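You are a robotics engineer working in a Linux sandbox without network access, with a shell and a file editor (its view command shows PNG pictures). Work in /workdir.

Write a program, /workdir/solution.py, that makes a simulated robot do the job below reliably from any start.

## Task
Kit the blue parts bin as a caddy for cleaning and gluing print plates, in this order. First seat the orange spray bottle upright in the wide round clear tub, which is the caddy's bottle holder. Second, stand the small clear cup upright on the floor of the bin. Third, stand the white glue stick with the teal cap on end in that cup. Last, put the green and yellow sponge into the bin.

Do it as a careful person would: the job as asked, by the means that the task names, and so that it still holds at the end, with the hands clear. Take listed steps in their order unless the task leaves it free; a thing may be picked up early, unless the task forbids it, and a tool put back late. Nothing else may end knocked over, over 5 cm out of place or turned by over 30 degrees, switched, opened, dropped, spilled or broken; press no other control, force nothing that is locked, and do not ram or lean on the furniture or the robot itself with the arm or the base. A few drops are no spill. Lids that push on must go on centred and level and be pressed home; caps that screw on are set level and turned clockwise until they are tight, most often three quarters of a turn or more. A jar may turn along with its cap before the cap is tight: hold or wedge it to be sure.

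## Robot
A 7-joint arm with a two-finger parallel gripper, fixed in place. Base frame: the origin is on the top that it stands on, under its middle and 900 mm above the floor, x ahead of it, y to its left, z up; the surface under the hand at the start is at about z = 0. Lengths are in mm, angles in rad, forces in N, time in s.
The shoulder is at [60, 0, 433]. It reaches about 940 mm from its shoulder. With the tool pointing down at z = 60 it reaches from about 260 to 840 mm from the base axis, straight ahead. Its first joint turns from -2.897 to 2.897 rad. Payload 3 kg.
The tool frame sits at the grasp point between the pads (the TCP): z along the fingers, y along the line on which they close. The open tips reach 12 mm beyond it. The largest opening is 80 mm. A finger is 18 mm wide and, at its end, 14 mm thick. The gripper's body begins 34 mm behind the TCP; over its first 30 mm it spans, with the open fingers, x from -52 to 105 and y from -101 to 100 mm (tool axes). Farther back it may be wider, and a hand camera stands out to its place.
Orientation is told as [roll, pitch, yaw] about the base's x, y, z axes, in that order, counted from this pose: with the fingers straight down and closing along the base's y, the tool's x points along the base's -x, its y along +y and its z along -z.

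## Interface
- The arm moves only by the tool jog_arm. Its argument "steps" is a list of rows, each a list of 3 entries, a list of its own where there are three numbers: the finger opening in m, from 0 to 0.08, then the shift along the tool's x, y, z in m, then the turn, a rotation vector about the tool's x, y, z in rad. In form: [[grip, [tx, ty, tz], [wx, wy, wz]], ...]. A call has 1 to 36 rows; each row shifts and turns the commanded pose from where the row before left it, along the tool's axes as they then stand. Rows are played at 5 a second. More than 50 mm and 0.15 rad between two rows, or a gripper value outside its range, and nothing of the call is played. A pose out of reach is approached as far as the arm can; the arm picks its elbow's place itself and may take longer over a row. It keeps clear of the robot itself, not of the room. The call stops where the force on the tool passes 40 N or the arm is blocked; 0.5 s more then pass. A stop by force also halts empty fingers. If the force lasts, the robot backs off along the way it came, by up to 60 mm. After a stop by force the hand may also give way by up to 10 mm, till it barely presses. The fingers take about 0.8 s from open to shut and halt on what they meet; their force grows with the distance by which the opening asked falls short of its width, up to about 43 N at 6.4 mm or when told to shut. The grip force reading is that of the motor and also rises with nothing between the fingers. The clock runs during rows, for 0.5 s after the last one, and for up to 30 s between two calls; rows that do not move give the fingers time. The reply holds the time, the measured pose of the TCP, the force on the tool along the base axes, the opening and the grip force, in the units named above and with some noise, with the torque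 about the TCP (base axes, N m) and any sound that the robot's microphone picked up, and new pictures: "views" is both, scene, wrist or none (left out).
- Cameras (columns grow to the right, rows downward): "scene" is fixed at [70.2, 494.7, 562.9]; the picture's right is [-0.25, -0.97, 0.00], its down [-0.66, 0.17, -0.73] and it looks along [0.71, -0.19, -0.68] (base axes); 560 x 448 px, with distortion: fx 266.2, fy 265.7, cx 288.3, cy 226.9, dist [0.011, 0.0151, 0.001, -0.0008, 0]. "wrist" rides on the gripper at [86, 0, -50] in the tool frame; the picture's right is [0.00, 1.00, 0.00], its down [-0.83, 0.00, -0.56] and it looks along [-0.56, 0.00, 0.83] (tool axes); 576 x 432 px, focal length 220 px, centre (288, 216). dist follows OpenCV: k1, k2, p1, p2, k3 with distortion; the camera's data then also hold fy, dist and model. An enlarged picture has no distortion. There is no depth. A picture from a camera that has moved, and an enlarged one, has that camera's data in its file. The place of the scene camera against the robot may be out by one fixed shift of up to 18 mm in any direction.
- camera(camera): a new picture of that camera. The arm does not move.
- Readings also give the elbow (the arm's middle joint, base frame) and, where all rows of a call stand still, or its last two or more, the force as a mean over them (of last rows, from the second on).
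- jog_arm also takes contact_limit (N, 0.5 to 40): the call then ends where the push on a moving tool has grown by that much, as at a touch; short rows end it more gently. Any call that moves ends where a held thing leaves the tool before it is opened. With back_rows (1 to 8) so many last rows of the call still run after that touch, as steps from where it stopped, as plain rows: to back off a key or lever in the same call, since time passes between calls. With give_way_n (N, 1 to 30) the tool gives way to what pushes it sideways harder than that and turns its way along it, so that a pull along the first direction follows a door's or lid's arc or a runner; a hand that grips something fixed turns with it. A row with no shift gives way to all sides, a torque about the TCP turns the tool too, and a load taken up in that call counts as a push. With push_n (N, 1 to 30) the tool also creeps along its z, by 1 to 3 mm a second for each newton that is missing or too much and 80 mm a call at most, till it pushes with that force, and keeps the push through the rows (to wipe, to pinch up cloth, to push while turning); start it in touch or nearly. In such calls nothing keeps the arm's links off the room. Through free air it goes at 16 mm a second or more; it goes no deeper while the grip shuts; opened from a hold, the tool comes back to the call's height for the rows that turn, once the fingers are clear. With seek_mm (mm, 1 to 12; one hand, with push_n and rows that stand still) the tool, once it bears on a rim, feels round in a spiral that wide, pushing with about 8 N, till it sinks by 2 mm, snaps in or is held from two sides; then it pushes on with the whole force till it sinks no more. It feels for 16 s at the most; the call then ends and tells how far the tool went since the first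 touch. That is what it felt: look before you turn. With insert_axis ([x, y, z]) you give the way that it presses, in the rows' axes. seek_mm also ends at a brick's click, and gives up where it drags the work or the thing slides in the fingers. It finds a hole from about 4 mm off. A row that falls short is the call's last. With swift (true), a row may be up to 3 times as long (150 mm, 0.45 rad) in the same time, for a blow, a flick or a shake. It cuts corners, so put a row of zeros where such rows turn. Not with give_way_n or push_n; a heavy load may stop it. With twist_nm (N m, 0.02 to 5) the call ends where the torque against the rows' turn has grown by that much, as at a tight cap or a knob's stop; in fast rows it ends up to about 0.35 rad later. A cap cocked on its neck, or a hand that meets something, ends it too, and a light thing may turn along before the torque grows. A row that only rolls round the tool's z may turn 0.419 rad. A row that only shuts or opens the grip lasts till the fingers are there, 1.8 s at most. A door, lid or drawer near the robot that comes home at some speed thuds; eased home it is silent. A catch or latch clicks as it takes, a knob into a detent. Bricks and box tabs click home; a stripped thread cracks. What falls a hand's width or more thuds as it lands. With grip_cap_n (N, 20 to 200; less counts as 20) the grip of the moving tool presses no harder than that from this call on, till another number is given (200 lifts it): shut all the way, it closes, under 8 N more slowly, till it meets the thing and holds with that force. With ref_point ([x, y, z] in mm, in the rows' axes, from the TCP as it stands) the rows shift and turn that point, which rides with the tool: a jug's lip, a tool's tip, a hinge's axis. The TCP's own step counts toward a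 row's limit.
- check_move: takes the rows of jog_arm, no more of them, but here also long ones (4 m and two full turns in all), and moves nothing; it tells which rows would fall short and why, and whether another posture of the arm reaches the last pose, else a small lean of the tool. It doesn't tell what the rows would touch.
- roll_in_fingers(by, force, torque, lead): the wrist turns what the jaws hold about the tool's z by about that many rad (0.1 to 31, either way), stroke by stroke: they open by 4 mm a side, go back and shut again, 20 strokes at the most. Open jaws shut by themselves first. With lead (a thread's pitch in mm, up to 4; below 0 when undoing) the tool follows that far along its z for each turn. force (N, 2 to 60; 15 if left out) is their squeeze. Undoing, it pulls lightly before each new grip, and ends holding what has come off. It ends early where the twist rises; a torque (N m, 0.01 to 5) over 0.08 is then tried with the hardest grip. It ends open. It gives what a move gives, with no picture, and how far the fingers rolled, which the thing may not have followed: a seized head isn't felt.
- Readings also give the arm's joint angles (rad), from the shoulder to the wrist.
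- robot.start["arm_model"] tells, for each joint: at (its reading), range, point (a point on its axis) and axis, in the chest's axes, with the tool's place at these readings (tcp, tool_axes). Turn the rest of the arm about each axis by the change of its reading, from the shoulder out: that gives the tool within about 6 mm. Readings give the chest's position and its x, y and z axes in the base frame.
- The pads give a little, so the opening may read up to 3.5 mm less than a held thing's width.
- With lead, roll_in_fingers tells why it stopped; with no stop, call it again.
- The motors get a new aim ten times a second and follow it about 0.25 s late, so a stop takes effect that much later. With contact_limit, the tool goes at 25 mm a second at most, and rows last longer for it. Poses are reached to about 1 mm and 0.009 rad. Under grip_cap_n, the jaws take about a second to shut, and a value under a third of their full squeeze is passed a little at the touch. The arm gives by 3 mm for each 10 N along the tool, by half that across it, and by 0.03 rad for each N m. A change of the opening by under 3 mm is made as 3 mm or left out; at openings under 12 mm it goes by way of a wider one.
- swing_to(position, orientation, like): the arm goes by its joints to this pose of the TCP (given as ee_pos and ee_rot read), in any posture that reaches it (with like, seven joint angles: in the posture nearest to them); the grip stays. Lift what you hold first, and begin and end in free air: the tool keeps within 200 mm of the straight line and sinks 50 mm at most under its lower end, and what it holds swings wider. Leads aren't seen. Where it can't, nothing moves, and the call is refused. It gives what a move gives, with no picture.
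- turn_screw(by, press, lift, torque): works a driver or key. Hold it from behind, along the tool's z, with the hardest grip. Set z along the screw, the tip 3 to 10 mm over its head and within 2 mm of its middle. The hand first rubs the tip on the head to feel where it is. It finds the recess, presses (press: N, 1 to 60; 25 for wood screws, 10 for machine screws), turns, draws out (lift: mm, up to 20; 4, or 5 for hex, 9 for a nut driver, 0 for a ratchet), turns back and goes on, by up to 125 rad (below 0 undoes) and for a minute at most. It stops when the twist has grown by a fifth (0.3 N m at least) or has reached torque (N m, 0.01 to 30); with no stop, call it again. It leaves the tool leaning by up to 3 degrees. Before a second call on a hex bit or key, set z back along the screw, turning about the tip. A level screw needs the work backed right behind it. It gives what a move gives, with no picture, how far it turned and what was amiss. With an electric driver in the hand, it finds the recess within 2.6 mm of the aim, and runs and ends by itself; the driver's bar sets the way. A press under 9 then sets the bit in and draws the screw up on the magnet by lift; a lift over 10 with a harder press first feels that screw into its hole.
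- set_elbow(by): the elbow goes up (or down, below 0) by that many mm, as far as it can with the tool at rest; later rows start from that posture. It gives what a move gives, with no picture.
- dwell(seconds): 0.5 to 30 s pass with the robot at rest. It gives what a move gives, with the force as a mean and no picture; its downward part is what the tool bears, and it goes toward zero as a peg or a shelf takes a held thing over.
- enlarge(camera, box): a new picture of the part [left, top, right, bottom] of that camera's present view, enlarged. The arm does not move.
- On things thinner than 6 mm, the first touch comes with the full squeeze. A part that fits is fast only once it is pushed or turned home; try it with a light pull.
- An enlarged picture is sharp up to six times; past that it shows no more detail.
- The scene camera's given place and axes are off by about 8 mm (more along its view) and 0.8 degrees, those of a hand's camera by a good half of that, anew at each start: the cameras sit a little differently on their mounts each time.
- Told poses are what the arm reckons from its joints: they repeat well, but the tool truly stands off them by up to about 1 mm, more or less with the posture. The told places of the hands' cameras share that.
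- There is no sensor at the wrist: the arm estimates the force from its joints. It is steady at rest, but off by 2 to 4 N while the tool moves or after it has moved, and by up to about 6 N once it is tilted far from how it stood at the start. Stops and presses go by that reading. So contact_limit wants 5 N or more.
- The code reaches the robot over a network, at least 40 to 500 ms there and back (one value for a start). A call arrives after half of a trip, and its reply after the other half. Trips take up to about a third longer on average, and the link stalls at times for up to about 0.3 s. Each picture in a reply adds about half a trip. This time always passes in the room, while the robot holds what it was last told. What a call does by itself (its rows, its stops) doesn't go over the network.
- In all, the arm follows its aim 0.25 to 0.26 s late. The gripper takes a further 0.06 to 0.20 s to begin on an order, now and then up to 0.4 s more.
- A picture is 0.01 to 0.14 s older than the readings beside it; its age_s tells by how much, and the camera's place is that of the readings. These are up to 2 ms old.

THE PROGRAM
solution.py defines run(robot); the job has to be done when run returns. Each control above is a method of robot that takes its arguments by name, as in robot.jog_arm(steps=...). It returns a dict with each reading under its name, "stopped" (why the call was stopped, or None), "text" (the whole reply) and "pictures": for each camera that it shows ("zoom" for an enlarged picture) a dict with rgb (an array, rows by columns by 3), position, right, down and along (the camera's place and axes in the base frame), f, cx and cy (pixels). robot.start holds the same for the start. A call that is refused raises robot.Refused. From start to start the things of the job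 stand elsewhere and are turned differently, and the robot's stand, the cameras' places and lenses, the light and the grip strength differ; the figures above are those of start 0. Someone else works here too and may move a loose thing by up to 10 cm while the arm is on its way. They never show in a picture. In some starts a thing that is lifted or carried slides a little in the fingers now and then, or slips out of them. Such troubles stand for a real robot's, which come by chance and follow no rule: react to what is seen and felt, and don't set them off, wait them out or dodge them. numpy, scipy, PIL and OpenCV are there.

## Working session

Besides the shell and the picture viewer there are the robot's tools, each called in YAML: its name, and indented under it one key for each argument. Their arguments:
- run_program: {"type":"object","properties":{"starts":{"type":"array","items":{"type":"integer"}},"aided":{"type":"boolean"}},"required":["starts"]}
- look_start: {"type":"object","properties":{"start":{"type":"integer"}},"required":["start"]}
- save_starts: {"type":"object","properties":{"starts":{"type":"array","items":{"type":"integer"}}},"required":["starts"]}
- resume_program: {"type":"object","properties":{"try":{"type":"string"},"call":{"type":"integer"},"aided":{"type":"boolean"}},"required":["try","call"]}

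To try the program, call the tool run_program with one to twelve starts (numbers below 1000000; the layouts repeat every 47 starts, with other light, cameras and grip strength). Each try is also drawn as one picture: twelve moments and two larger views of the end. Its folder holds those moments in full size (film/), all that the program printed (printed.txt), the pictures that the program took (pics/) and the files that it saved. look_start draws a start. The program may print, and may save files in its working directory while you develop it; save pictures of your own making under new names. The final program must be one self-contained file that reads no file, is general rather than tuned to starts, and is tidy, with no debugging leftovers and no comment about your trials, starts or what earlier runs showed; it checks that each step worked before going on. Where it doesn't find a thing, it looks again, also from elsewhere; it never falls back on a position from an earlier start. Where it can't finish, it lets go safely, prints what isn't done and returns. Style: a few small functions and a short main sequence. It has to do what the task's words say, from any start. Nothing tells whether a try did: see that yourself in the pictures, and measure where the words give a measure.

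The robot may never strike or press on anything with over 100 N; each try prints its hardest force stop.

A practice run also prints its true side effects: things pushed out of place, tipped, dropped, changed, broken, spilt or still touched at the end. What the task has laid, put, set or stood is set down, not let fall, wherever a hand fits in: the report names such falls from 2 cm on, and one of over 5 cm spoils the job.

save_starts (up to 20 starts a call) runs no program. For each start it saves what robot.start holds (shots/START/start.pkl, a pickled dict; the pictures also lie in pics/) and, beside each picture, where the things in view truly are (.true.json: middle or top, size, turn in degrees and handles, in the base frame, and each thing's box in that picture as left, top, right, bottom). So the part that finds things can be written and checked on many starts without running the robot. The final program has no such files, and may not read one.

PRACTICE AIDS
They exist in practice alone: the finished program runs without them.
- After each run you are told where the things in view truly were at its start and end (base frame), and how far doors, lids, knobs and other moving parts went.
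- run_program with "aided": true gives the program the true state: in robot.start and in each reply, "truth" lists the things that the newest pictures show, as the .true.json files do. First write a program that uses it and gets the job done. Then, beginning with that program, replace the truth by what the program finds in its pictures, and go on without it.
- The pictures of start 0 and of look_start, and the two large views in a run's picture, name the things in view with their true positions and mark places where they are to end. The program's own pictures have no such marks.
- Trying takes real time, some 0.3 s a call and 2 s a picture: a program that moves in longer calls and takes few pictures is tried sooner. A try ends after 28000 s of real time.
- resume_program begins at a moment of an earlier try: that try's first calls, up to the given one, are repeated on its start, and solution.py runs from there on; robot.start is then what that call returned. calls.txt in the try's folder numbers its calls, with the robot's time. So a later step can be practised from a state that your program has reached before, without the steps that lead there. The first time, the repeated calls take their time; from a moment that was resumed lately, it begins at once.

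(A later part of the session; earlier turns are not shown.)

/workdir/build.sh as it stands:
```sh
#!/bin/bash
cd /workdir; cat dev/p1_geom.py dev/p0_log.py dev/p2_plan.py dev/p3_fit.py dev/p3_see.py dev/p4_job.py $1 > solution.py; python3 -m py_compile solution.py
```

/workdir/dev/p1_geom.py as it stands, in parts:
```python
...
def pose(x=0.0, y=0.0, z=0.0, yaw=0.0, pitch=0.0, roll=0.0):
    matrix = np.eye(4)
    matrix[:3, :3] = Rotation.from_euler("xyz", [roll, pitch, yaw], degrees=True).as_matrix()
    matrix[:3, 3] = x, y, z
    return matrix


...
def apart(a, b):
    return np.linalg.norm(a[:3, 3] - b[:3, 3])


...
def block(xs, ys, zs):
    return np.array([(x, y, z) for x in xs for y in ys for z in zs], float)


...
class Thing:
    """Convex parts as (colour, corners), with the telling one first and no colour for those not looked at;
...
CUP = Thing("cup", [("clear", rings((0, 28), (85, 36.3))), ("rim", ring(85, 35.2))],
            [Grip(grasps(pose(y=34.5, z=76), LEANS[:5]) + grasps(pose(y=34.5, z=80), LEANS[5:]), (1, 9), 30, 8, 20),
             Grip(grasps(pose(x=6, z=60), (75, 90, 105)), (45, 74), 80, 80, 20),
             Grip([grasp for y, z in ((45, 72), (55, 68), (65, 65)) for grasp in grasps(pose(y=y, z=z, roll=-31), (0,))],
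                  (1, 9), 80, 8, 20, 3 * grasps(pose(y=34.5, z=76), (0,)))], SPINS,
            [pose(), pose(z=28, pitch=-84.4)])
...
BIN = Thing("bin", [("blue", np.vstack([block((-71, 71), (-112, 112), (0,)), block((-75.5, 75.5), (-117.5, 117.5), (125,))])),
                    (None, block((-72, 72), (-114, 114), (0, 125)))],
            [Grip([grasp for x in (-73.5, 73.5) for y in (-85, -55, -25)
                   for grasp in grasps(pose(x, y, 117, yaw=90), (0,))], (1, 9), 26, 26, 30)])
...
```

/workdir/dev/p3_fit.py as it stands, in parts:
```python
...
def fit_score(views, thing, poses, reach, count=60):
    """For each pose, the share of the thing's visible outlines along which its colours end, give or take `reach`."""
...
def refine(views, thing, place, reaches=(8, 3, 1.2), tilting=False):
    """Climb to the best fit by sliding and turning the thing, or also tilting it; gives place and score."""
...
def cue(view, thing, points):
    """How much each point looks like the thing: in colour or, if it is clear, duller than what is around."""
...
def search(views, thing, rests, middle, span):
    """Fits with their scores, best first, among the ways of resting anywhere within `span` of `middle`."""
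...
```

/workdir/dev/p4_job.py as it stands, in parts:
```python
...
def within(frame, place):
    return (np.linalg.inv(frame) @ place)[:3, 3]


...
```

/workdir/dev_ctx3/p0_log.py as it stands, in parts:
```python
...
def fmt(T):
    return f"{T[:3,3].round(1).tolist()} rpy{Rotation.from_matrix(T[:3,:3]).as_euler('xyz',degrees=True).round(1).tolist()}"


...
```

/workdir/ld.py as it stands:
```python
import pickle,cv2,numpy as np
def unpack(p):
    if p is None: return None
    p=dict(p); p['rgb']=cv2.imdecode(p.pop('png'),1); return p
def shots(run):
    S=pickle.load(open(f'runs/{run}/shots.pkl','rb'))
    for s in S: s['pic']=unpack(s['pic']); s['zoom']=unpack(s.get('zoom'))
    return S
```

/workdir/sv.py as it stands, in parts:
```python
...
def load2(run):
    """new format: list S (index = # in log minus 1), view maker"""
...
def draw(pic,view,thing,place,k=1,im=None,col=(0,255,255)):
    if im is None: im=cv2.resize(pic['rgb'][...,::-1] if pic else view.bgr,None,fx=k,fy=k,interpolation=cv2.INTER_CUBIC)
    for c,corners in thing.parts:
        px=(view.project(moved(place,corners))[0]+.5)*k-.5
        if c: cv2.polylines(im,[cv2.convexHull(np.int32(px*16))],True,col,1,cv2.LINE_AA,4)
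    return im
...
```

View /workdir/runs/015_start21/film.png

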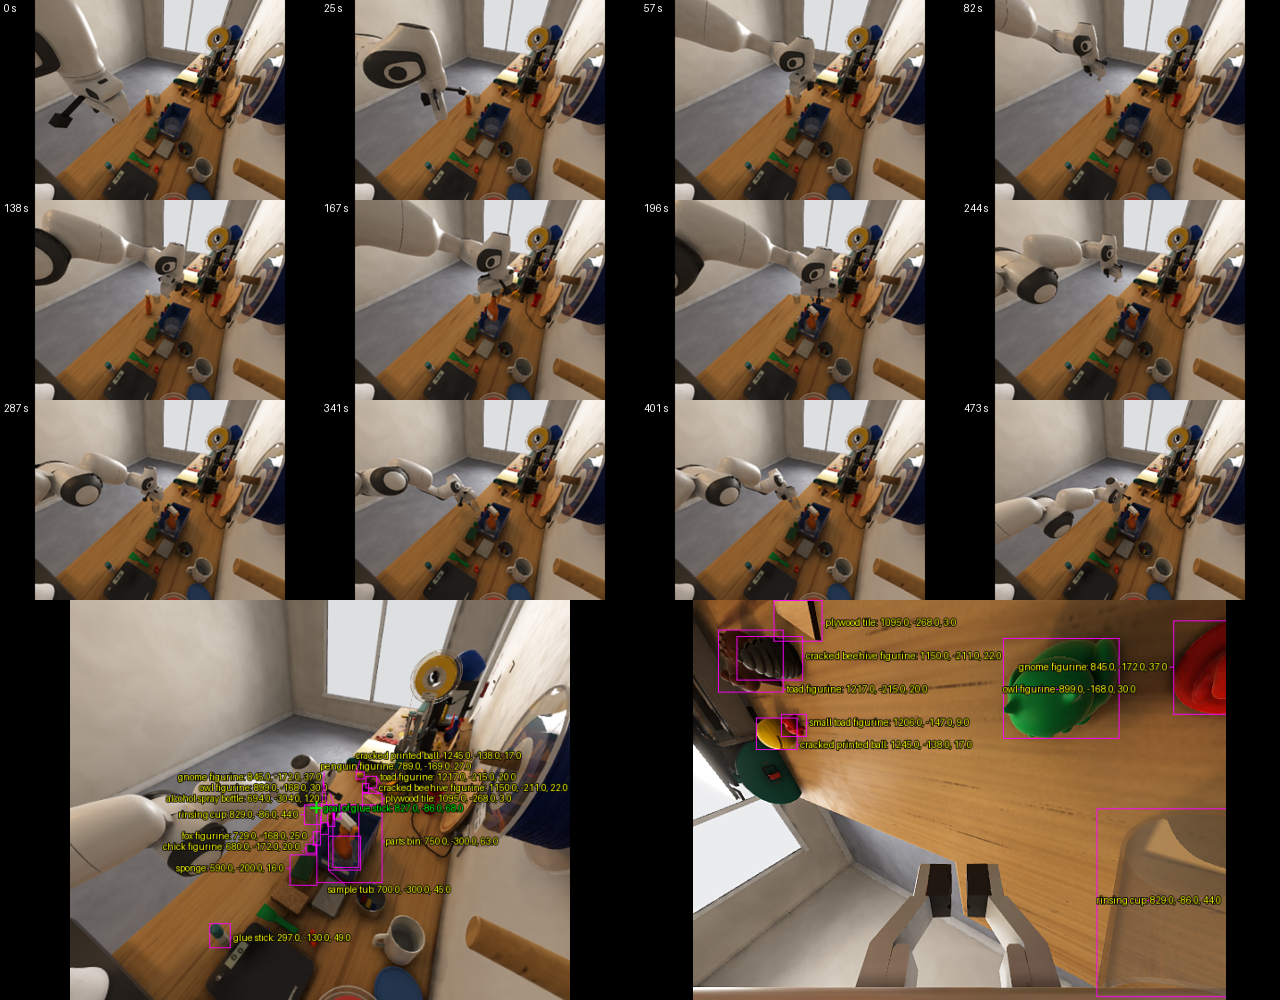

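```bash
cd /workdir && grep -E "survey|search" runs/015_start42/log.txt | cut -c1-220; grep -E "survey cup" runs/01[2-5]*/log.txt | cut -c1-150
```

```text
      search bin [([716.0, 276.0, 0.0], np.float64(0.3)), ([716.0, 276.0, 0.0], np.float64(0.3)), ([716.0, 276.0, -0.0], np.float64(0.3)), ([716.0, 276.0, -0.0], np.float64(0.3))]
      search bin [([705.0, 281.0, 0.0], np.float64(0.24)), ([705.0, 281.0, 0.0], np.float64(0.24)), ([703.0, 280.0, 0.0], np.float64(0.24)), ([703.0, 280.0, 0.0], np.float64(0.24))]
      search spray bottle [([552.0, 505.0, 0.0], np.float64(0.45)), ([552.0, 505.0, -0.0], np.float64(0.36)), ([552.0, 506.0, 0.0], np.float64(0.36)), ([552.0, 505.0, 0.0], np.float64(0.36))]
see #10 survey spray bottle 0.45 [552.4, 505.1, 0.0] rpy[0.0, 0.0, 47.5] err [-1.6, -1.4, 0.0] yaw 0.5
      search cup [([555.0, 107.0, 28.0], np.float64(0.3)), ([543.0, 140.0, 28.0], np.float64(0.28)), ([634.0, 113.0, 28.0], np.float64(0.26)), ([1076.0, 264.0, 28.0], np.float64(0.24))]
see #10 survey cup 0.30 [554.7, 107.1, 28.0] rpy[0.0, -84.4, -134.2] err [-25.8, -518.6, -10.4]
      search glue stick [([508.0, 386.0, 0.0], np.float64(0.53)), ([508.0, 386.0, 0.0], np.float64(0.53)), ([508.0, 386.0, 0.0], np.float64(0.53)), ([508.0, 386.0, 0.0], np.float64(0.53))]
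see #10 survey glue stick 0.53 [508.2, 385.9, 0.0] rpy[0.0, 0.0, -47.5] err [0.2, 0.9, 0.0]
      search sponge [([475.0, 266.0, 16.0], np.float64(0.54)), ([475.0, 266.0, 16.0], np.float64(0.54)), ([475.0, 266.0, 16.0], np.float64(0.54)), ([475.0, 266.0, 16.0], np.float64(0.54))]
see #10 survey sponge 0.54 [474.8, 266.1, 16.5] rpy[0.0, 0.0, 120.0] err [0.8, -0.9, 0.5] yaw 0.0
      search tub [([672.0, 246.0, 4.0], np.float64(0.6)), ([672.0, 245.0, 4.0], np.float64(0.6)), ([672.0, 246.0, 4.0], np.float64(0.59)), ([852.0, 174.0, 4.0], np.float64(0.06))]
      search spray bottle [([668.0, 247.0, 4.0], np.float64(0.32)), ([668.0, 248.0, 4.0], np.float64(0.32)), ([667.0, 253.0, 4.0], np.float64(0.3)), ([667.0, 253.0, 4.0], np.float64(0.3))]
runs/012_start14/log.txt:see #10 survey cup 0.66 [535.5, -42.9, 0.0] rpy[0.0, 0.0, 8.0] err [0.5, -1.9, 0.0]
runs/012_start22/log.txt:see #10 survey cup 0.63 [429.3, 277.1, 0.0] rpy[0.0, 0.0, 21.8] err [-0.7, 0.1, 0.0]
runs/013_start10/log.txt:see #10 survey cup 0.59 [486.5, 514.7, 0.0] rpy[0.0, 0.0, 0.8] err [-1.5, -0.3, 0.0]
runs/013_start21/log.txt:see #10 survey cup 0.48 [922.9, -37.2, 0.0] rpy[0.0, 0.0, -3.8] err [1.9, -2.2, 0.0]
runs/013_start22/log.txt:see #10 survey cup 0.66 [429.3, 277.1, 0.0] rpy[0.0, 0.0, 1.4] err [-0.7, 0.1, 0.0]
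runs/013_start27/log.txt:see #10 survey cup 0.64 [515.9, 388.6, 0.0] rpy[0.0, 0.0, 6.6] err [0.9, 0.6, 0.0]
runs/013_start30/log.txt:see #10 survey cup 0.60 [463.4, 435.2, 0.0] rpy[0.0, 0.0, 6.9] err [1.4, 1.2, 0.0]
runs/013_start7/log.txt:see #10 survey cup 0.64 [643.0, -42.3, 0.0] rpy[0.0, 0.0, 22.3] err [-1.0, -0.3, 0.0]
runs/014_start21/log.txt:see #10 survey cup 0.47 [923.6, -37.3, 0.0] rpy[0.0, 0.0, 12.5] err [2.6, -2.3, 0.0]
runs/014_start42/log.txt:see #10 survey cup 0.40 [497.5, 236.8, 28.0] rpy[-0.0, -84.4, -56.6] err [-135.8, -383.9, -10.4]
runs/015_start21/log.txt:see #10 survey cup 0.47 [923.3, -37.8, 0.0] rpy[0.0, 0.0, 12.3] err [2.3, -2.8, 0.0]
runs/015_start42/log.txt:see #10 survey cup 0.30 [554.7, 107.1, 28.0] rpy[0.0, -84.4, -134.2] err [-25.8, -518.6, -10.4]
```

```bash
cd /workdir && cat > t21.py <<'E'
from sv import *
run=sys.argv[1]
S,V=load2(run); views=[V(i) for i in range(9)]
true=S[8]['T'][CUP] if CUP in S[8]['T'] else None
print(fmt(true), refine(views,CUP,true)[1])
ims=[]
for v in views:
    print(fit_score([v],CUP,true[None],2.5).round(2), cue(v,CUP,true[:3,3][None]+(0,0,42)).round(2))
    im=draw(None,v,CUP,true); ims.append(im)
cv2.imwrite('m.png',np.vstack([np.hstack(ims[k:k+3]) for k in (0,3,6)]))
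E
python3 t21.py 014_start42
```

```text
[610.0, 656.0, 0.0] rpy[0.0, 0.0, 138.0] 0.3498076443317664
[0.] [-0.]
[-0.07] [-0.46]
[0.] [-0.]
[0.47] [-0.71]
[0.44] [-0.42]
[0.] [-0.]
[0.58] [0.71]
[0.17] [-0.22]
[0.56] [-0.01]
```

View /workdir/m.png

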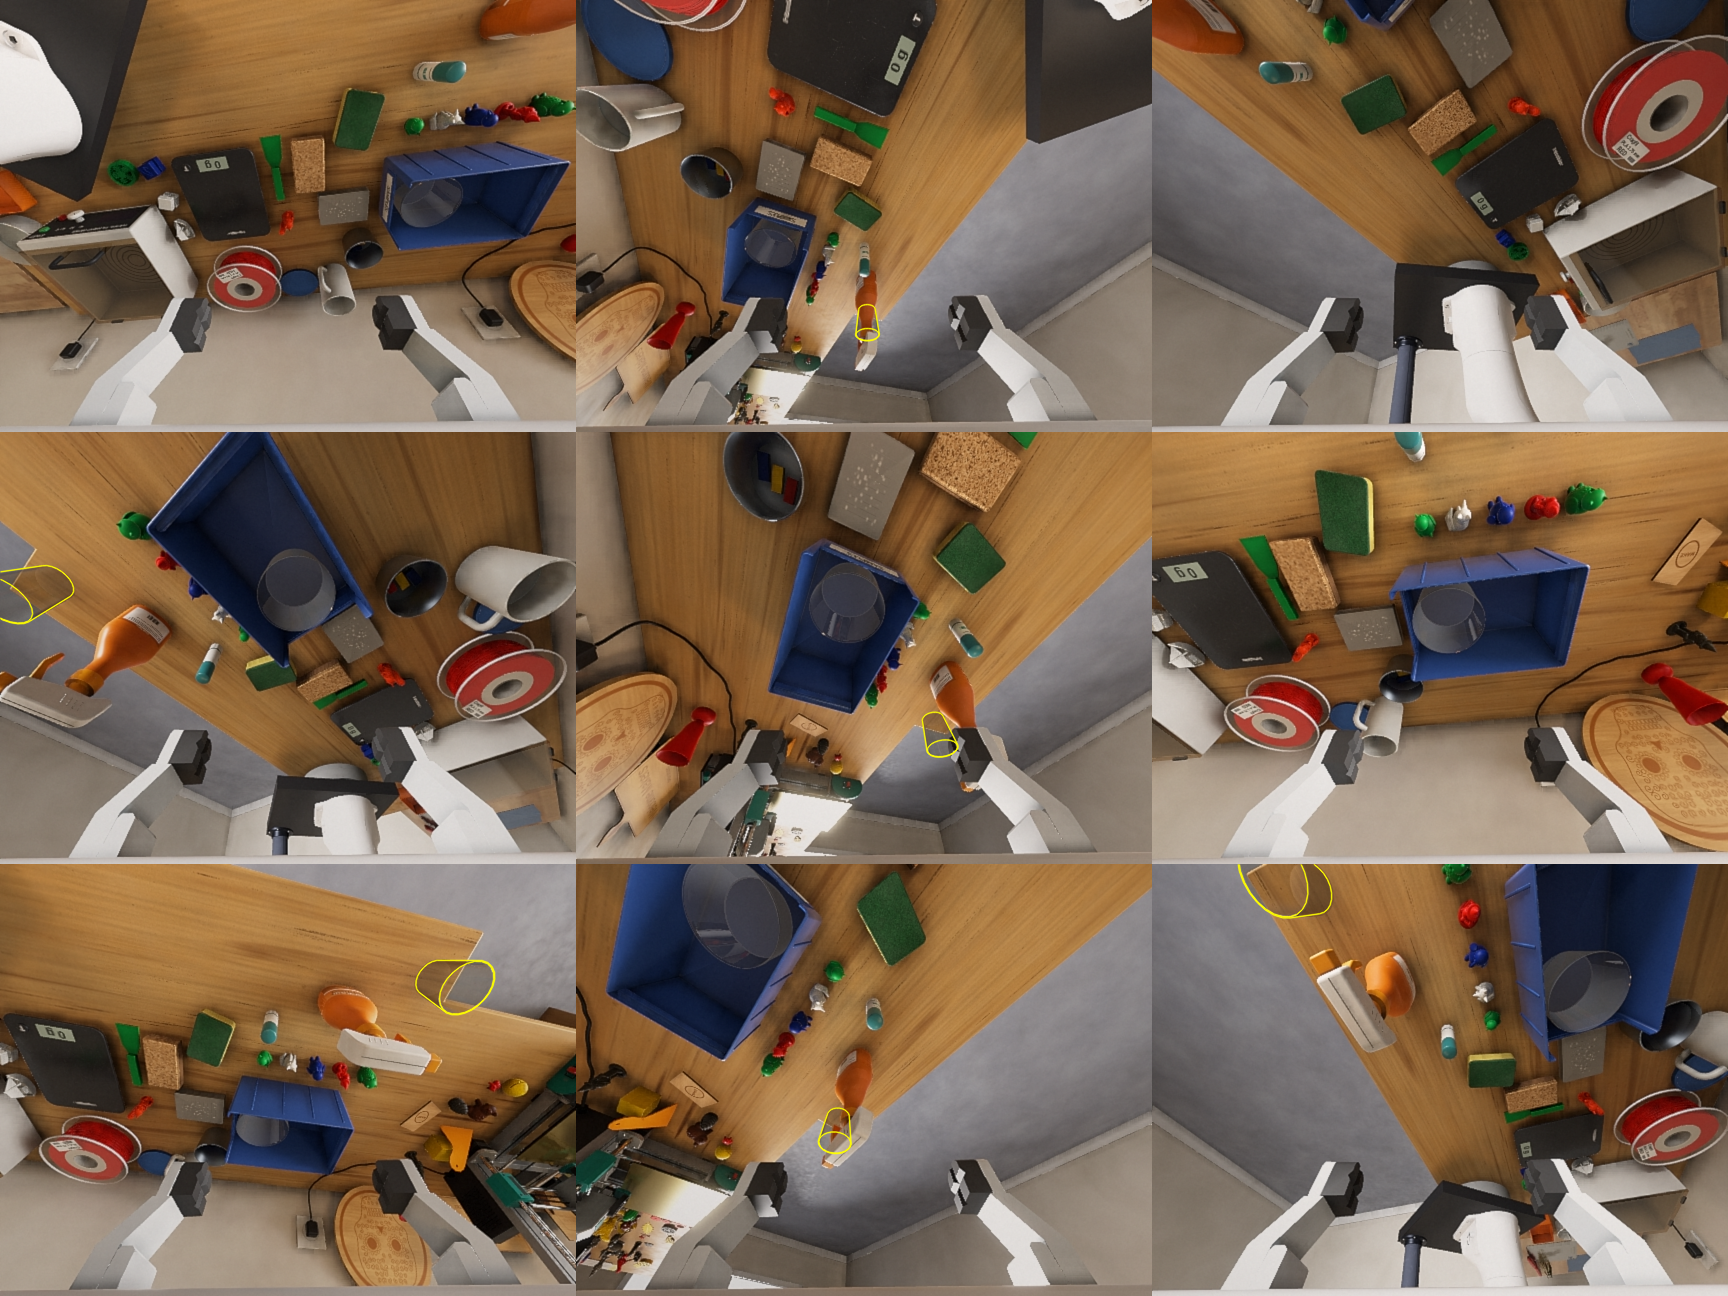

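```bash
cd /workdir && cat > t22.py <<'E'
from sv import *
import copy
RIM=Thing("rim",[CUP.parts[1]]); CL=Thing("cl",[CUP.parts[0]])
for run in sys.argv[1:]:
    S,V=load2(run); views=[V(i) for i in range(9)]; true=S[8]['T'][CUP]; B=S[8]['T'][BIN]
    t0=time.time(); lu=np.arange(-600,601,15); c=0.7*B[:2,3]
    cells=block(c[0]+lu,c[1]+lu,(0,)); poses=np.tile(pose(),(len(cells),1,1)); poses[:,:3,3]=cells
    sc=fit_score(views,CUP,poses,9,20); t1=time.time()-t0; out=[]
    for _ in range(4):
        b=poses[sc.argmax()]; s0=sc.max(); p,s=refine(views,CUP,b,(14,6,3)); sc[np.linalg.norm(cells-b[:3,3],axis=1)<40]=-1
        out.append(f"{'TRUE' if apart(p,true)<10 else within(B,p)[:2].round()} {s0:.2f}>{s:.2f} rim {fit_score(views,RIM,p[None],2.5)[0]:.2f}")
    f=search(views,CUP,CUP.rests[1:],c,600)[0]
    print(run,f"{t1:.1f}s",' | '.join(out),f'|| lying {f[1]:.2f} rim {fit_score(views,RIM,f[0][None],2.5)[0]:.2f}',flush=True)
E
python3 t22.py 014_start42 015_start42 014_start21 013_start10 013_start22 013_start27 013_start30 013_start7 012_start14
```

```text
014_start42 2.3s [ 205. -445.] 0.38>0.38 rim 0.38 | [ 83. 394.] 0.27>0.23 rim 0.15 | [-144. -795.] 0.27>0.23 rim 0.17 | [ 140. -159.] 0.26>0.20 rim 0.06 || lying 0.40 rim 0.26
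015_start42 2.3s [ 207. -450.] 0.38>0.38 rim 0.38 | [ 141. -163.] 0.27>0.21 rim 0.08 | [-120.  484.] 0.26>0.26 rim 0.25 | [-83. 466.] 0.26>0.28 rim 0.20 || lying 0.40 rim 0.25
014_start21 2.2s TRUE 0.33>0.47 rim 0.35 | [-246. -612.] 0.33>0.21 rim 0.13 | [ 204. -446.] 0.33>0.31 rim 0.38 | [278. 383.] 0.32>0.26 rim -0.08 || lying 0.27 rim 0.17
013_start10 2.5s TRUE 0.54>0.59 rim 0.48 | [ 204. -446.] 0.35>0.34 rim 0.40 | [ 128. -158.] 0.33>0.28 rim 0.18 | [ 210. -633.] 0.27>0.24 rim 0.14 || lying 0.36 rim 0.36
013_start22 2.1s TRUE 0.54>0.66 rim 0.45 | [ 133. -167.] 0.31>0.28 rim 0.17 | [ 206. -446.] 0.31>0.33 rim 0.39 | [ 86. 401.] 0.31>0.29 rim 0.09 || lying 0.25 rim 0.19
013_start27 2.1s TRUE 0.48>0.64 rim 0.47 | [ 130. -163.] 0.31>0.31 rim 0.10 | [-285. -726.] 0.30>0.20 rim 0.14 | [ 212. -460.] 0.27>0.20 rim 0.15 || lying 0.24 rim 0.25
013_start30 2.1s TRUE 0.62>0.61 rim 0.49 | [ 207. -453.] 0.32>0.28 rim 0.29 | [ 129. -162.] 0.30>0.32 rim 0.11 | [-300. -726.] 0.29>0.21 rim 0.16 || lying 0.24 rim 0.19
013_start7 2.6s TRUE 0.58>0.64 rim 0.45 | [ 205. -446.] 0.33>0.33 rim 0.33 | [-249. -565.] 0.31>0.19 rim 0.11 | [ 135. -174.] 0.28>0.25 rim 0.12 || lying 0.27 rim 0.22
012_start14 2.2s TRUE 0.52>0.66 rim 0.52 | [ 204. -447.] 0.35>0.35 rim 0.39 | [-241. -516.] 0.34>0.24 rim 0.15 | [ 213. -637.] 0.31>0.26 rim 0.15 || lying 0.28 rim 0.21
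```

```bash
cd /workdir && ./build.sh && wc -l dev/*.py solution.py && cat dev/p1_geom.py dev/p0_log.py
```

```text
    47 dev/base.py
    22 dev/e1.py
    24 dev/e2.py
    15 dev/e3.py
    25 dev/e4.py
    23 dev/kin.py
    53 dev/p0_log.py
   168 dev/p1_geom.py
   251 dev/p2_plan.py
   188 dev/p3_fit.py
   168 dev/p3_see.py
    58 dev/p3_truth.py
   295 dev/p4_job.py
    31 dev/x_hook.py
  1123 solution.py
  2491 total
"""Kit the parts bin as a caddy: bottle in the tub, cup on the floor, glue stick in the cup, sponge.

Lengths are in mm, angles in degrees unless named otherwise, and poses are 4x4 matrices in the
base frame. A grasp is the pose of the tool in the frame of the thing that it holds.
"""
from dataclasses import dataclass, field

import cv2
import numpy as np
from scipy.ndimage import map_coordinates, maximum_filter1d
from scipy.spatial.transform import Rotation


class Stuck(Exception):
    """A step cannot be finished."""


# ---------------------------------------------------------------- geometry

def pose(x=0.0, y=0.0, z=0.0, yaw=0.0, pitch=0.0, roll=0.0):
    matrix = np.eye(4)
    matrix[:3, :3] = Rotation.from_euler("xyz", [roll, pitch, yaw], degrees=True).as_matrix()
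    matrix[:3, 3] = x, y, z
    return matrix


def moved(frame, points):
    return np.asarray(points, float) @ frame[:3, :3].T + frame[:3, 3]


def raised(frame, height):
    return pose(z=height) @ frame


def apart(a, b):
    return np.linalg.norm(a[:3, 3] - b[:3, 3])


def dot(a, b):
    return (a * b).sum(-1, keepdims=True)


def unit(v):
    return v / (np.linalg.norm(v, axis=-1, keepdims=True) + 1e-9)


def ring(z, rx, ry=None, x=0.0, count=24):
    angle = np.linspace(0, 2 * np.pi, count, endpoint=False)
    return np.c_[x + rx * np.cos(angle), (ry or rx) * np.sin(angle), np.full(count, z)]


def rings(*levels):
    return np.vstack([ring(*level) for level in levels])


def slab(profile, half_width):
    """Corners of an (x, z) profile drawn out to both sides along y."""
    return np.array([(x, y, z) for x, z in profile for y in (-half_width, half_width)], float)


def block(xs, ys, zs):
    return np.array([(x, y, z) for x in xs for y in ys for z in zs], float)


def pad(x, y, zs):
    """A block with its upright edges cut off."""
    return np.vstack([block((-x, x), (3 - y, y - 3), zs), block((3 - x, x - 3), (-y, y), zs)])


def cloud(corners, spacing=20):
    """Points that fill the box round the corners."""
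    return block(*(np.linspace(low, high, int((high - low) / spacing) + 2)
                   for low, high in zip(corners.min(0), corners.max(0))))


def outline(corners, spacing):
    """Evenly spaced points round the convex hull of 2D points."""
    hull = cv2.convexHull(np.float32(corners))[:, 0]
    hull = np.vstack([hull, hull[:1]])
    way = np.r_[0, np.linalg.norm(np.diff(hull, axis=0), axis=1).cumsum()]
    at = np.arange(0, way[-1], spacing)
    return np.c_[np.interp(at, way, hull[:, 0]), np.interp(at, way, hull[:, 1])]


def skirt(corners):
    """Points on the curtain that hangs from a convex part: what a descending hand must miss."""
    edge = outline(corners[:, :2], 8)
    top = corners[:, 2].max()
    return np.vstack([np.c_[edge, np.full(len(edge), z)] for z in np.arange(top, top / 3, -16)])


# ---------------------------------------------------------------- the things

DOWN = pose(pitch=180)
SPINS = np.array([pose(yaw=yaw) for yaw in range(0, 360, 15)])


def grasps(point, leans):
    """Grasps that close along the y of `point`, lean toward its x, with the camera on either side."""
    return [point @ pose(pitch=lean) @ pose(yaw=flip) @ DOWN for lean in leans for flip in (0, 180)]


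@dataclass
class Grip:
    """One way to hold a thing: the grasps, the widths it may read, the openings to come and go with, the squeeze
    and, if closing tips the thing toward the hand, what the grasps have become by then."""
    grasps: list
    widths: tuple
    opening: float
    parting: float
    force: float
    settled: list = None


@dataclass(eq=False)
class Thing:
    """Convex parts as (colour, corners), with the telling one first and no colour for those not looked at;
    grips; the turns that leave its shape the same; its poses at rest, with the one it is set down in first."""
    name: str
    parts: list
    grips: list = field(default_factory=list)
    twins: np.ndarray = field(default_factory=lambda: SPINS[:1])
    rests: list = field(default_factory=lambda: [pose()])

    @property
    def corners(self):
        return np.vstack([corners for _, corners in self.parts])

    def middle(self, place):
        return moved(place, self.corners.min(0) + np.ptp(self.corners, axis=0) / 2)


LEANS = (0, 5, -5, 10, -10, 18, -18, 26, -26, 35, -35, 45, -45)

BOTTLE = Thing("spray bottle", [
    ("orange", rings((0, 40, 25), (80, 41, 25.5), (134, 14))),
    ("white", np.vstack([slab([(-20, 186), (-20, 219), (43, 222), (43, 202)], 12),
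                         slab([(-40, 185), (-32, 212), (-22, 221), (43, 224)], 8)])),
    ("orange", block((43, 55), (-7.5, 7.5), (203, 217))),
    (None, rings((135, 14), (152, 17), (175, 17))),
    (None, slab([(32, 192), (42, 192), (48, 170), (46, 150), (41, 150)], 6))],
    [Grip(grasps(pose(z=200), LEANS[:5]) + grasps(pose(z=205), LEANS[5:9]) + grasps(pose(z=212), LEANS[9:11])
          + grasps(pose(x=-14, z=208), (-35, -45, -55)) + grasps(pose(x=-26, z=204), (-60, -70)), (19, 30), 64, 44, 200),
     Grip(grasps(pose(z=139, yaw=90), (75, -75, 90, -90)), (22, 40), 52, 52, 200)],
    rests=[pose(), pose(z=26, roll=90), pose(z=26, roll=-90)])
CUP = Thing("cup", [("clear", rings((0, 28), (85, 36.3))), ("rim", ring(85, 35.2))],
            [Grip(grasps(pose(y=34.5, z=76), LEANS[:5]) + grasps(pose(y=34.5, z=80), LEANS[5:]), (1, 9), 30, 8, 20),
             Grip(grasps(pose(x=6, z=60), (75, 90, 105)), (45, 74), 80, 80, 20),
             Grip([grasp for y, z in ((45, 72), (55, 68), (65, 65)) for grasp in grasps(pose(y=y, z=z, roll=-31), (0,))],
                  (1, 9), 80, 8, 20, 3 * grasps(pose(y=34.5, z=76), (0,)))], SPINS,
            [pose(), pose(z=28, pitch=-84.4)])
GLUE = Thing("glue stick", [("teal", rings((62, 12.3), (96, 12.3))), ("white", rings((0, 12), (62, 12)))],
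             [Grip(grasps(pose(z=87), LEANS) + grasps(pose(x=6, z=80), (55, 65, 75, 90, 105)), (19, 28), 56, 30, 25)], SPINS,
             [pose(), pose(z=12, pitch=-90)])
SPONGE = Thing("sponge", [("yellow", pad(45, 31, (-17, 8))), ("green", pad(45, 31, (8, 16)))],
               [Grip(grasps(pose(x=30, z=7), (0, 10, 20, 30)) + grasps(pose(x=8, z=7), (0, 25, -25)), (12, 66), 70, 80, 20),
                Grip([grasp for y in (0, -17, 17)
                      for grasp in grasps(pose(39, y, pitch=90) @ pose(yaw=90), LEANS[:5] + (-45, 45))], (3, 38), 60, 46, 20)],
               np.array([pose(yaw=yaw, roll=roll) for yaw in (0, 180) for roll in (0, 180)]),
               [pose(z=48, pitch=-90), pose(z=16.5), pose(z=16.5, roll=180), pose(z=32, roll=90)])
TUB = Thing("tub", [("clear", rings((0, 51), (83, 56))), ("rim", ring(82, 55))], twins=SPINS)
BIN = Thing("bin", [("blue", np.vstack([block((-71, 71), (-112, 112), (0,)), block((-75.5, 75.5), (-117.5, 117.5), (125,))])),
                    (None, block((-72, 72), (-114, 114), (0, 125)))],
            [Grip([grasp for x in (-73.5, 73.5) for y in (-85, -55, -25)
                   for grasp in grasps(pose(x, y, 117, yaw=90), (0,))], (1, 9), 26, 26, 30)])
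FLOOR = 4           # thickness of the floors of bin, tub and cup


# ---------------------------------------------------------------- DEV
import pickle, time, warnings
warnings.filterwarnings('ignore')
SHOTS = []
def log(*a):
    out = []
    for v in a:
        if isinstance(v, dict) and "ee_pos" in v:
            out.append(f"t={v['time']} p={v['ee_pos']} r={v['ee_rot']} F={v['force']} w={v['width']} ff={v['finger_force']} q={np.round(v['joint angles'],2).tolist()}" + (f" STOP {v['stopped']}" if v['stopped'] else ""))
            extra = [l for l in v["text"].split("\n") if l.split(":")[0] not in ("time","ee_pos","ee_rot","force","ft_torque","width","finger_force","joint angles","elbow","chest position","chest axes") and not l.startswith("joints allow") and "mean" not in l and l != v['stopped']]
            if extra: out.append("TEXT " + " | ".join(extra))
        else: out.append(str(v))
    with open("log.txt", "a") as f: f.write(" ".join(out) + "\n")
def fmt(T):
    return f"{T[:3,3].round(1).tolist()} rpy{Rotation.from_matrix(T[:3,:3]).as_euler('xyz',degrees=True).round(1).tolist()}"


NAMES={"alcohol spray bottle":BOTTLE,"rinsing cup":CUP,"glue stick":GLUE,"sponge":SPONGE,"parts bin":BIN,"sample tub":TUB}
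def true_pose(t):
    thing=NAMES[t["name"]]
    if thing is SPONGE:
        c=np.array(t["corners"]); e=[c[1]-c[0],c[2]-c[1]]; e.sort(key=lambda v:-np.hypot(*v[:2]))
        yaw=np.degrees(np.arctan2(e[0][1],e[0][0]))
        if t["top_z"]-t["centre"][2]>38: return pose(*t["centre"],yaw+90,-90)
        if t["top_z"]-t["centre"][2]>26: return pose(*t["centre"],yaw,0,90)
        return pose(*t["centre"],yaw)
    p=pose(*t["centre"][:2],t["foot_top_z"][0],t["yaw"])
    if thing is BOTTLE: p=p@pose(yaw=180)@pose(x=-7.5)
    return p
TRUTH = {}
class Spy:
    def __init__(s, robot): s.r = robot; s.start = robot.start; s.last = robot.start; s.note(robot.start)
    def note(s, r):
        for t in r.get("truth") or []:
            if t["name"] in NAMES and "centre" in t: TRUTH[t["name"]] = t
    def __getattr__(s, name):
        f = getattr(s.r, name)
        if name == "Refused": return f
        def g(**k):
            r = f(**k); s.note(r)
            for p in (r.get("pictures") or {}).values():
                p = dict(p); p["png"] = cv2.imencode(".jpg" if 0 else ".png", p.pop("rgb"))[1]
                SHOTS.append(dict(tag=name, pic=p, ee=(s.last["ee_pos"], s.last["ee_rot"]), width=s.last["width"], truth=dict(TRUTH)))
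            if "ee_pos" in r: s.last = r
            return r
        return g
def keep(tag, *a): SHOTS.append(dict(tag=tag, data=[{k.name: v for k, v in x.items()} if isinstance(x, dict) else x for x in a]))
def report(tag, thing, place, score, *more):
    t = [t for n, t in TRUTH.items() if NAMES[n] is thing]; e = ""
    if t:
        T = true_pose(t[0]); d = thing.middle(place) - (t[0]["centre"] if (t[0].get("tilt") or 0) > 20 else thing.middle(T))
        e = f"err {d.round(1).tolist()}" + (f" yaw {np.degrees(np.arctan2(*(place[:3,:3] @ T[:3,:3].T)[1::-1,0])):.1f}" if thing.twins is not SPINS else "") + (f" tilt {t[0]['tilt']}" if t[0].get("tilt") else "")
    log("see", f"#{len(SHOTS)}", tag, thing.name, f"{score:.2f}", fmt(place), e, *more)
```

```bash
cd /workdir && cat dev/p2_plan.py
```

```text
# ---------------------------------------------------------------- what the arm can reach and clear

SHOULDER = np.array([60.0, 0.0, 433.0])
UPPER_ARM, FOREARM, FOREARM_KINK = 326.6, 392.8, np.radians(12.1)
STRETCH = (222, 713)            # usable distances from the shoulder to the wrist
LAST_JOINT = (-3.6, 2.03)       # rad
HOVER = 280                     # height of the tool's point at which an empty hand clears everything
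STAND = np.vstack([skirt(block((0, 150), (-215, 215), (100,))), skirt(ring(420, 85, x=60))])
HAND = [block((-20, 20), (-102, 102), (-104, -34)), block((-52, -20), (-17, 17), (-83, -41)),
        block((20, 108), (-13, 13), (-95, -44)), block((20, 68), (-68, -20), (-145, -104))]
FINGER = block((-10, 10), (0, 14.5), (-34, 12))     # bends outward toward the palm
HAND_CLOUD = np.vstack([cloud(part) for part in HAND] + [ring(z, 45, count=12) for z in range(-290, -100, 25)])
CELL, CORNER, CELLS = 6, np.array([-60, -900]), (190, 300)      # the grid of the bench's maps
CARRY_GAP = 26                  # kept under a carried thing: it has not far to fall if it slips


def finger_points(opening):
    """One set of corners for each finger."""
    corners = np.vstack([FINGER, block((-11, 11), (11, 26), (-34, -23))]) + (0, opening / 2, 0)
    return np.array([corners, corners * (1, -1, 1)])


def posture(tools):
    """Elbow-up posture: wrist (from the shoulder), its cross axis and the last three joints (rad)."""
    along = tools[:, :3, 2]
    flange = tools[:, :3, 3] - 207 * along - SHOULDER
    crank = unit(np.cross(along, np.cross([0, 0, 1], flange)))
    for _ in range(8):
        wrist = flange - 88 * crank
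        span = np.linalg.norm(wrist, axis=1, keepdims=True)
        normal = unit(np.cross([0, 0, 1], wrist))
        cosine = (span ** 2 + FOREARM ** 2 - UPPER_ARM ** 2) / (2 * span * FOREARM)
        dip = np.arccos(cosine.clip(-1, 1)) + FOREARM_KINK
        forearm = (wrist * np.cos(dip) - np.cross(wrist, normal) * np.sin(dip)) / span
        across = unit(forearm - along * dot(forearm, along))
        crank = across * np.where(dot(across, crank) < 0, -1, 1)
    axis = np.cross(crank, along)
    twist = np.arctan2(dot(np.cross(normal, axis), forearm), dot(normal, axis))
    bend = np.arctan2(dot(forearm, crank), dot(forearm, along))
    last = np.arctan2(dot(crank, tools[:, :3, 1]), -dot(crank, tools[:, :3, 0]))
    return wrist, axis, np.hstack([twist, bend, np.where(last > 2.35, last - 2 * np.pi, last)])


def reach_margin(tools):
    """How far each pose lies within the arm's limits; 20 or more is plenty, below 0 is outside."""
    wrist, _, joints = posture(tools)
    span = np.linalg.norm(wrist, axis=1)
    twist, bend, last = joints.T
    return np.min([2 * (span - STRETCH[0]), 2 * (STRETCH[1] - span), 30 * (1.7 - abs(twist)),
                   80 * (bend + 0.5), 80 * (2.9 - bend),
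                   100 * (last - LAST_JOINT[0]), 100 * (LAST_JOINT[1] - last)], axis=0)


def box_distance(points, corners):
    low, high = corners.min(0), corners.max(0)
    beyond = abs(points - np.float32(low + high) / 2) - np.float32(high - low) / 2
    return np.sqrt((beyond.clip(min=0) ** 2).sum(-1)) + beyond.max(-1).clip(max=0)


def lowest(tools, corners):
    return (tools[:, 2, :3] @ corners.T).min(1) + tools[:, 2, 3]


def clearance(tools, opening, obstacles):
    """Least distance from the fingers, hand and wrist to the obstacle points, for each pose."""
    result = np.full(len(tools), 99.0)
    for first in range(0, len(tools), 100):
        some = tools[first:first + 100]
        centres = some[:, :3, 3] - 60 * some[:, :3, 2]
        near = obstacles[box_distance(obstacles, centres) < 230]
        if len(near) == 0:
            continue
        local = np.float32((near - some[:, None, :3, 3]) @ some[:, :3, :3])
        gaps = [box_distance(local, part) for part in HAND]
        gaps.append(np.maximum(np.hypot(local[..., 0], local[..., 1]) - 45, abs(local[..., 2] + 195) - 92))
        local[..., 1] = abs(local[..., 1]) - opening / 2 - (-0.57 * (local[..., 2] + 4)).clip(0, 11)
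        gaps.append(box_distance(local, FINGER))
        wrist, axis, _ = posture(some)
        offset = near - (SHOULDER + wrist)[:, None]
        gaps.append(np.linalg.norm(offset - dot(offset, axis[:, None]).clip(-10, 70) * axis[:, None], axis=2) - 52)
        result[first:first + 100] = np.min(gaps, axis=(0, 2))
    return result


def disc(radius):
    return cv2.getStructuringElement(cv2.MORPH_ELLIPSE, (2 * round(radius / CELL) + 1,) * 2)


def stamp(heights, things, height=None):
    """The map with the outlines of the things, given with their places, filled in."""
    heights = heights.copy()
    for thing, place in things:
        corners = moved(place, thing.corners)
        hull = cv2.convexHull(np.int32(((corners[:, :2] - CORNER) / CELL).round())[:, ::-1].copy())
        cv2.fillConvexPoly(heights, hull, corners[:, 2].max() if height is None else height)
    return heights


def sink(heights, tools, points):
    """For each pose, how deep the deepest of the points that it carries lies under the map."""
    world = points @ tools[:, :3, :3].transpose(0, 2, 1) + tools[:, None, :3, 3]
    cells = ((world[..., :2] - CORNER) / CELL).transpose(2, 0, 1)
    return (map_coordinates(heights, cells, order=1, mode="nearest") - world[..., 2]).max(1)


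def skirts(places, but):
    return np.vstack([STAND] + [skirt(moved(place, corners)) for thing, place in places.items()
                                if thing is not but for colour, corners in thing.parts if colour != "rim"])


class Room:
    """What stands in the way while one thing is handled: known things, and a height map of the rest."""

    def __init__(self, eyes, but):
        others = sorted(((thing, place) for thing, place in eyes.places.items() if thing is not but),
                        key=lambda other: moved(other[1], other[0].corners)[:, 2].max())
        self.points = skirts(eyes.places, but)
        self.snags = np.reshape(eyes.snags, (-1, 3))
        self.clutter = cv2.dilate(eyes.clutter, disc(6))
        self.clutter_feet = cv2.GaussianBlur(self.clutter.clip(max=28), (0, 0), 1.2)
        self.relief = cv2.dilate(np.maximum(eyes.clutter, stamp(0 * eyes.clutter, others)), disc(20))

    def risk(self, tools, opening):
        """For poses that are come at from above: 1 with room to spare, more as it gets tight, infinite without."""
        fingers = np.vstack(finger_points(opening))
        body = lowest(tools, np.vstack(HAND))
        margin = np.min([reach_margin(tools), reach_margin(raised(tools, 40)) + 8, body - 3,
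                         20 * (lowest(tools, fingers) - 1)], axis=0)
        fit = margin > 0
        margin[fit] = np.minimum(margin[fit], clearance(tools[fit], opening, self.points) + 2)
        risk = 1 / np.tanh(margin.clip(min=0.01) / 22) + 0.15 * np.arccos(-tools[:, 2, 2].clip(-1, 1))
        risk += 0.012 * (55 - body).clip(min=0)
        for heights, worst in ((self.clutter, 5), (self.clutter_feet, 20)):
            depth = sink(heights, tools[fit], np.vstack([HAND_CLOUD, fingers]))
            risk[fit] += worst * np.interp(depth, (-6, 15, 50), (0, 0.6, 1))
        risk[fit] += 15 * (clearance(tools[fit], opening, self.snags) < 0)
        return np.where(margin > 0, risk, np.inf)


def within_reach(tools):
    """The poses, each shifted toward or away from the shoulder as far as the arm needs."""
    tools = tools.copy()
    for _ in range(4):
        span = np.linalg.norm(posture(tools)[0], axis=1, keepdims=True)
        tools[:, :3, 3] += 1.1 * (span.clip(*STRETCH) - span) * unit((tools[:, :3, 3] - SHOULDER) * [1, 1, 0])
    return tools


def line(start, end, step):
    """Poses after `start` on the straight way to `end`, a row's turn and `step` mm apart at most."""
    spin = Rotation.from_matrix(start[:3, :3].T @ end[:3, :3]).as_rotvec()
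    count = int(max(apart(start, end) / step, np.linalg.norm(spin) / 0.14)) + 1
    share = np.arange(1, count + 1)[:, None] / count
    tools = np.tile(start, (count, 1, 1))
    tools[:, :3, :3] = start[:3, :3] @ Rotation.from_rotvec(share * spin).as_matrix()
    tools[:, :3, 3] += share * (end - start)[:3, 3]
    return tools


def crossing(start, end, last_joint):
    """The way round the shoulder from `start` to `end`, turning in the sense that the last joint has room for."""
    ends = np.array([start[:3, 3], end[:3, 3]]) - SHOULDER
    polar = np.c_[np.hypot(ends[:, 0], ends[:, 1]), np.arctan2(ends[:, 1], ends[:, 0]), ends[:, 2]]
    change = Rotation.from_matrix(end[:3, :3] @ start[:3, :3].T)
    yaw = 2 * np.arctan2(*change.as_quat()[2:])
    tip = (Rotation.from_euler("z", -yaw) * change).as_rotvec()
    rough = polar[1, 1] - polar[0, 1] + last_joint - posture(end[None])[2][0, 2]
    yaw += 2 * np.pi * round((rough - yaw) / (2 * np.pi))
    count = int(max(apart(start, end) / 18, (abs(yaw) + np.linalg.norm(tip)) / 0.07)) + 2
    share = (1 - np.cos(np.linspace(0, np.pi, count + 1)[1:, None])) / 2
    reach, heading, height = (polar[0] + share * (polar[1] - polar[0])).T
    tools = np.tile(start, (count, 1, 1))
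    turning = Rotation.from_euler("z", share * yaw) * Rotation.from_rotvec(share * tip)
    tools[:, :3, :3] = turning.as_matrix() @ start[:3, :3]
    tools[:, :3, 3] = SHOULDER + np.c_[reach * np.cos(heading), reach * np.sin(heading), height]
    return within_reach(tools)


# ---------------------------------------------------------------- moving

class Arm:
    """The robot's moves in terms of poses; `reading` is its latest reply."""

    def __init__(self, robot):
        self.robot = robot
        self.reading = robot.start
        self.opening = 80.0

    @property
    def tool(self):
        roll, pitch, yaw = np.degrees(self.reading["ee_rot"])
        return pose(*self.reading["ee_pos"], yaw, pitch, roll) @ DOWN

    @property
    def joints(self):
        return self.reading["joint angles"]

    def jog(self, steps, **limits):
        rows = [[self.opening / 1000, (step[:3, 3] / 1000).tolist(),
                 Rotation.from_matrix(step[:3, :3]).as_rotvec().tolist()] for step in steps]
        self.reading = self.robot.jog_arm(steps=rows, **limits)
        log("   jog", len(rows), limits, self.reading)
        return not self.reading["stopped"]

    def raise_elbow(self, tolerance):
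        """Turning the hand swings the elbow aside, where it has less room and reach."""
        if abs(self.joints[2]) > tolerance:
            self.reading = self.robot.set_elbow(by=150)
            log("   elbow", self.reading)

    def follow(self, tools, step=25, **limits):
        """Go through the poses, `step` mm a row at most; False if something stopped the arm or it fell short."""
        path = np.vstack([line(start, end, step) for start, end in zip([self.tool, *tools], tools)])
        for first in range(0, len(path), 32):
            self.raise_elbow(0.3 if first else np.inf)
            leg = np.vstack([self.tool[None], line(self.tool, path[first], step), path[first + 1:first + 32]])
            if len(leg) > 37 or not self.jog(np.linalg.inv(leg[:-1]) @ leg[1:], **limits):
                return False
        if apart(self.tool, path[-1]) >= 8: log("   SHORT", round(apart(self.tool, path[-1]), 1))
        return apart(self.tool, path[-1]) < 8

    def move(self, target, step=20, **limits):
        return self.follow([target], step, **limits)

    def travel(self, target, level=HOVER):
        """Take the empty hand up to `level`, across and down to a pose in free air."""
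        start, end = (raised(tool, max(level - tool[2, 3], 0)) for tool in (self.tool, target))
        across = within_reach(np.vstack([line(self.tool, start, 30), crossing(start, end, self.joints[6])]))
        arrived = self.follow(across, 35)
        self.raise_elbow(0.12)
        return arrived and self.follow(within_reach(line(self.tool, target, 30)), 35)

    def carry(self, target, load, relief):
        """Take the `load`, points in the tool's frame, to above the target, no higher than the way asks."""
        way = np.vstack([self.tool[None], crossing(self.tool, target, self.joints[6])])
        need = np.maximum(sink(relief, way, load) + CARRY_GAP, sink(relief, way, HAND_CLOUD) + 15)
        way[:, 2, 3] = maximum_filter1d(way[:, 2, 3] + need, 3)
        log("   carry heights", (way[:, 2, 3] + (way[:, 2, :3] @ load.T).min(1)).round().astype(int).tolist())
        arrived = self.follow(within_reach(way))
        self.raise_elbow(0.2)
        return arrived

    def fingers(self, opening, force=200):
        self.opening = float(opening)
        self.jog([np.eye(4)], grip_cap_n=force)
        self.jog([np.eye(4)] * 2)

    def holds(self, grip):
        return self.opening == 0 and grip.widths[0] < self.reading["width"] < grip.widths[1]
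```

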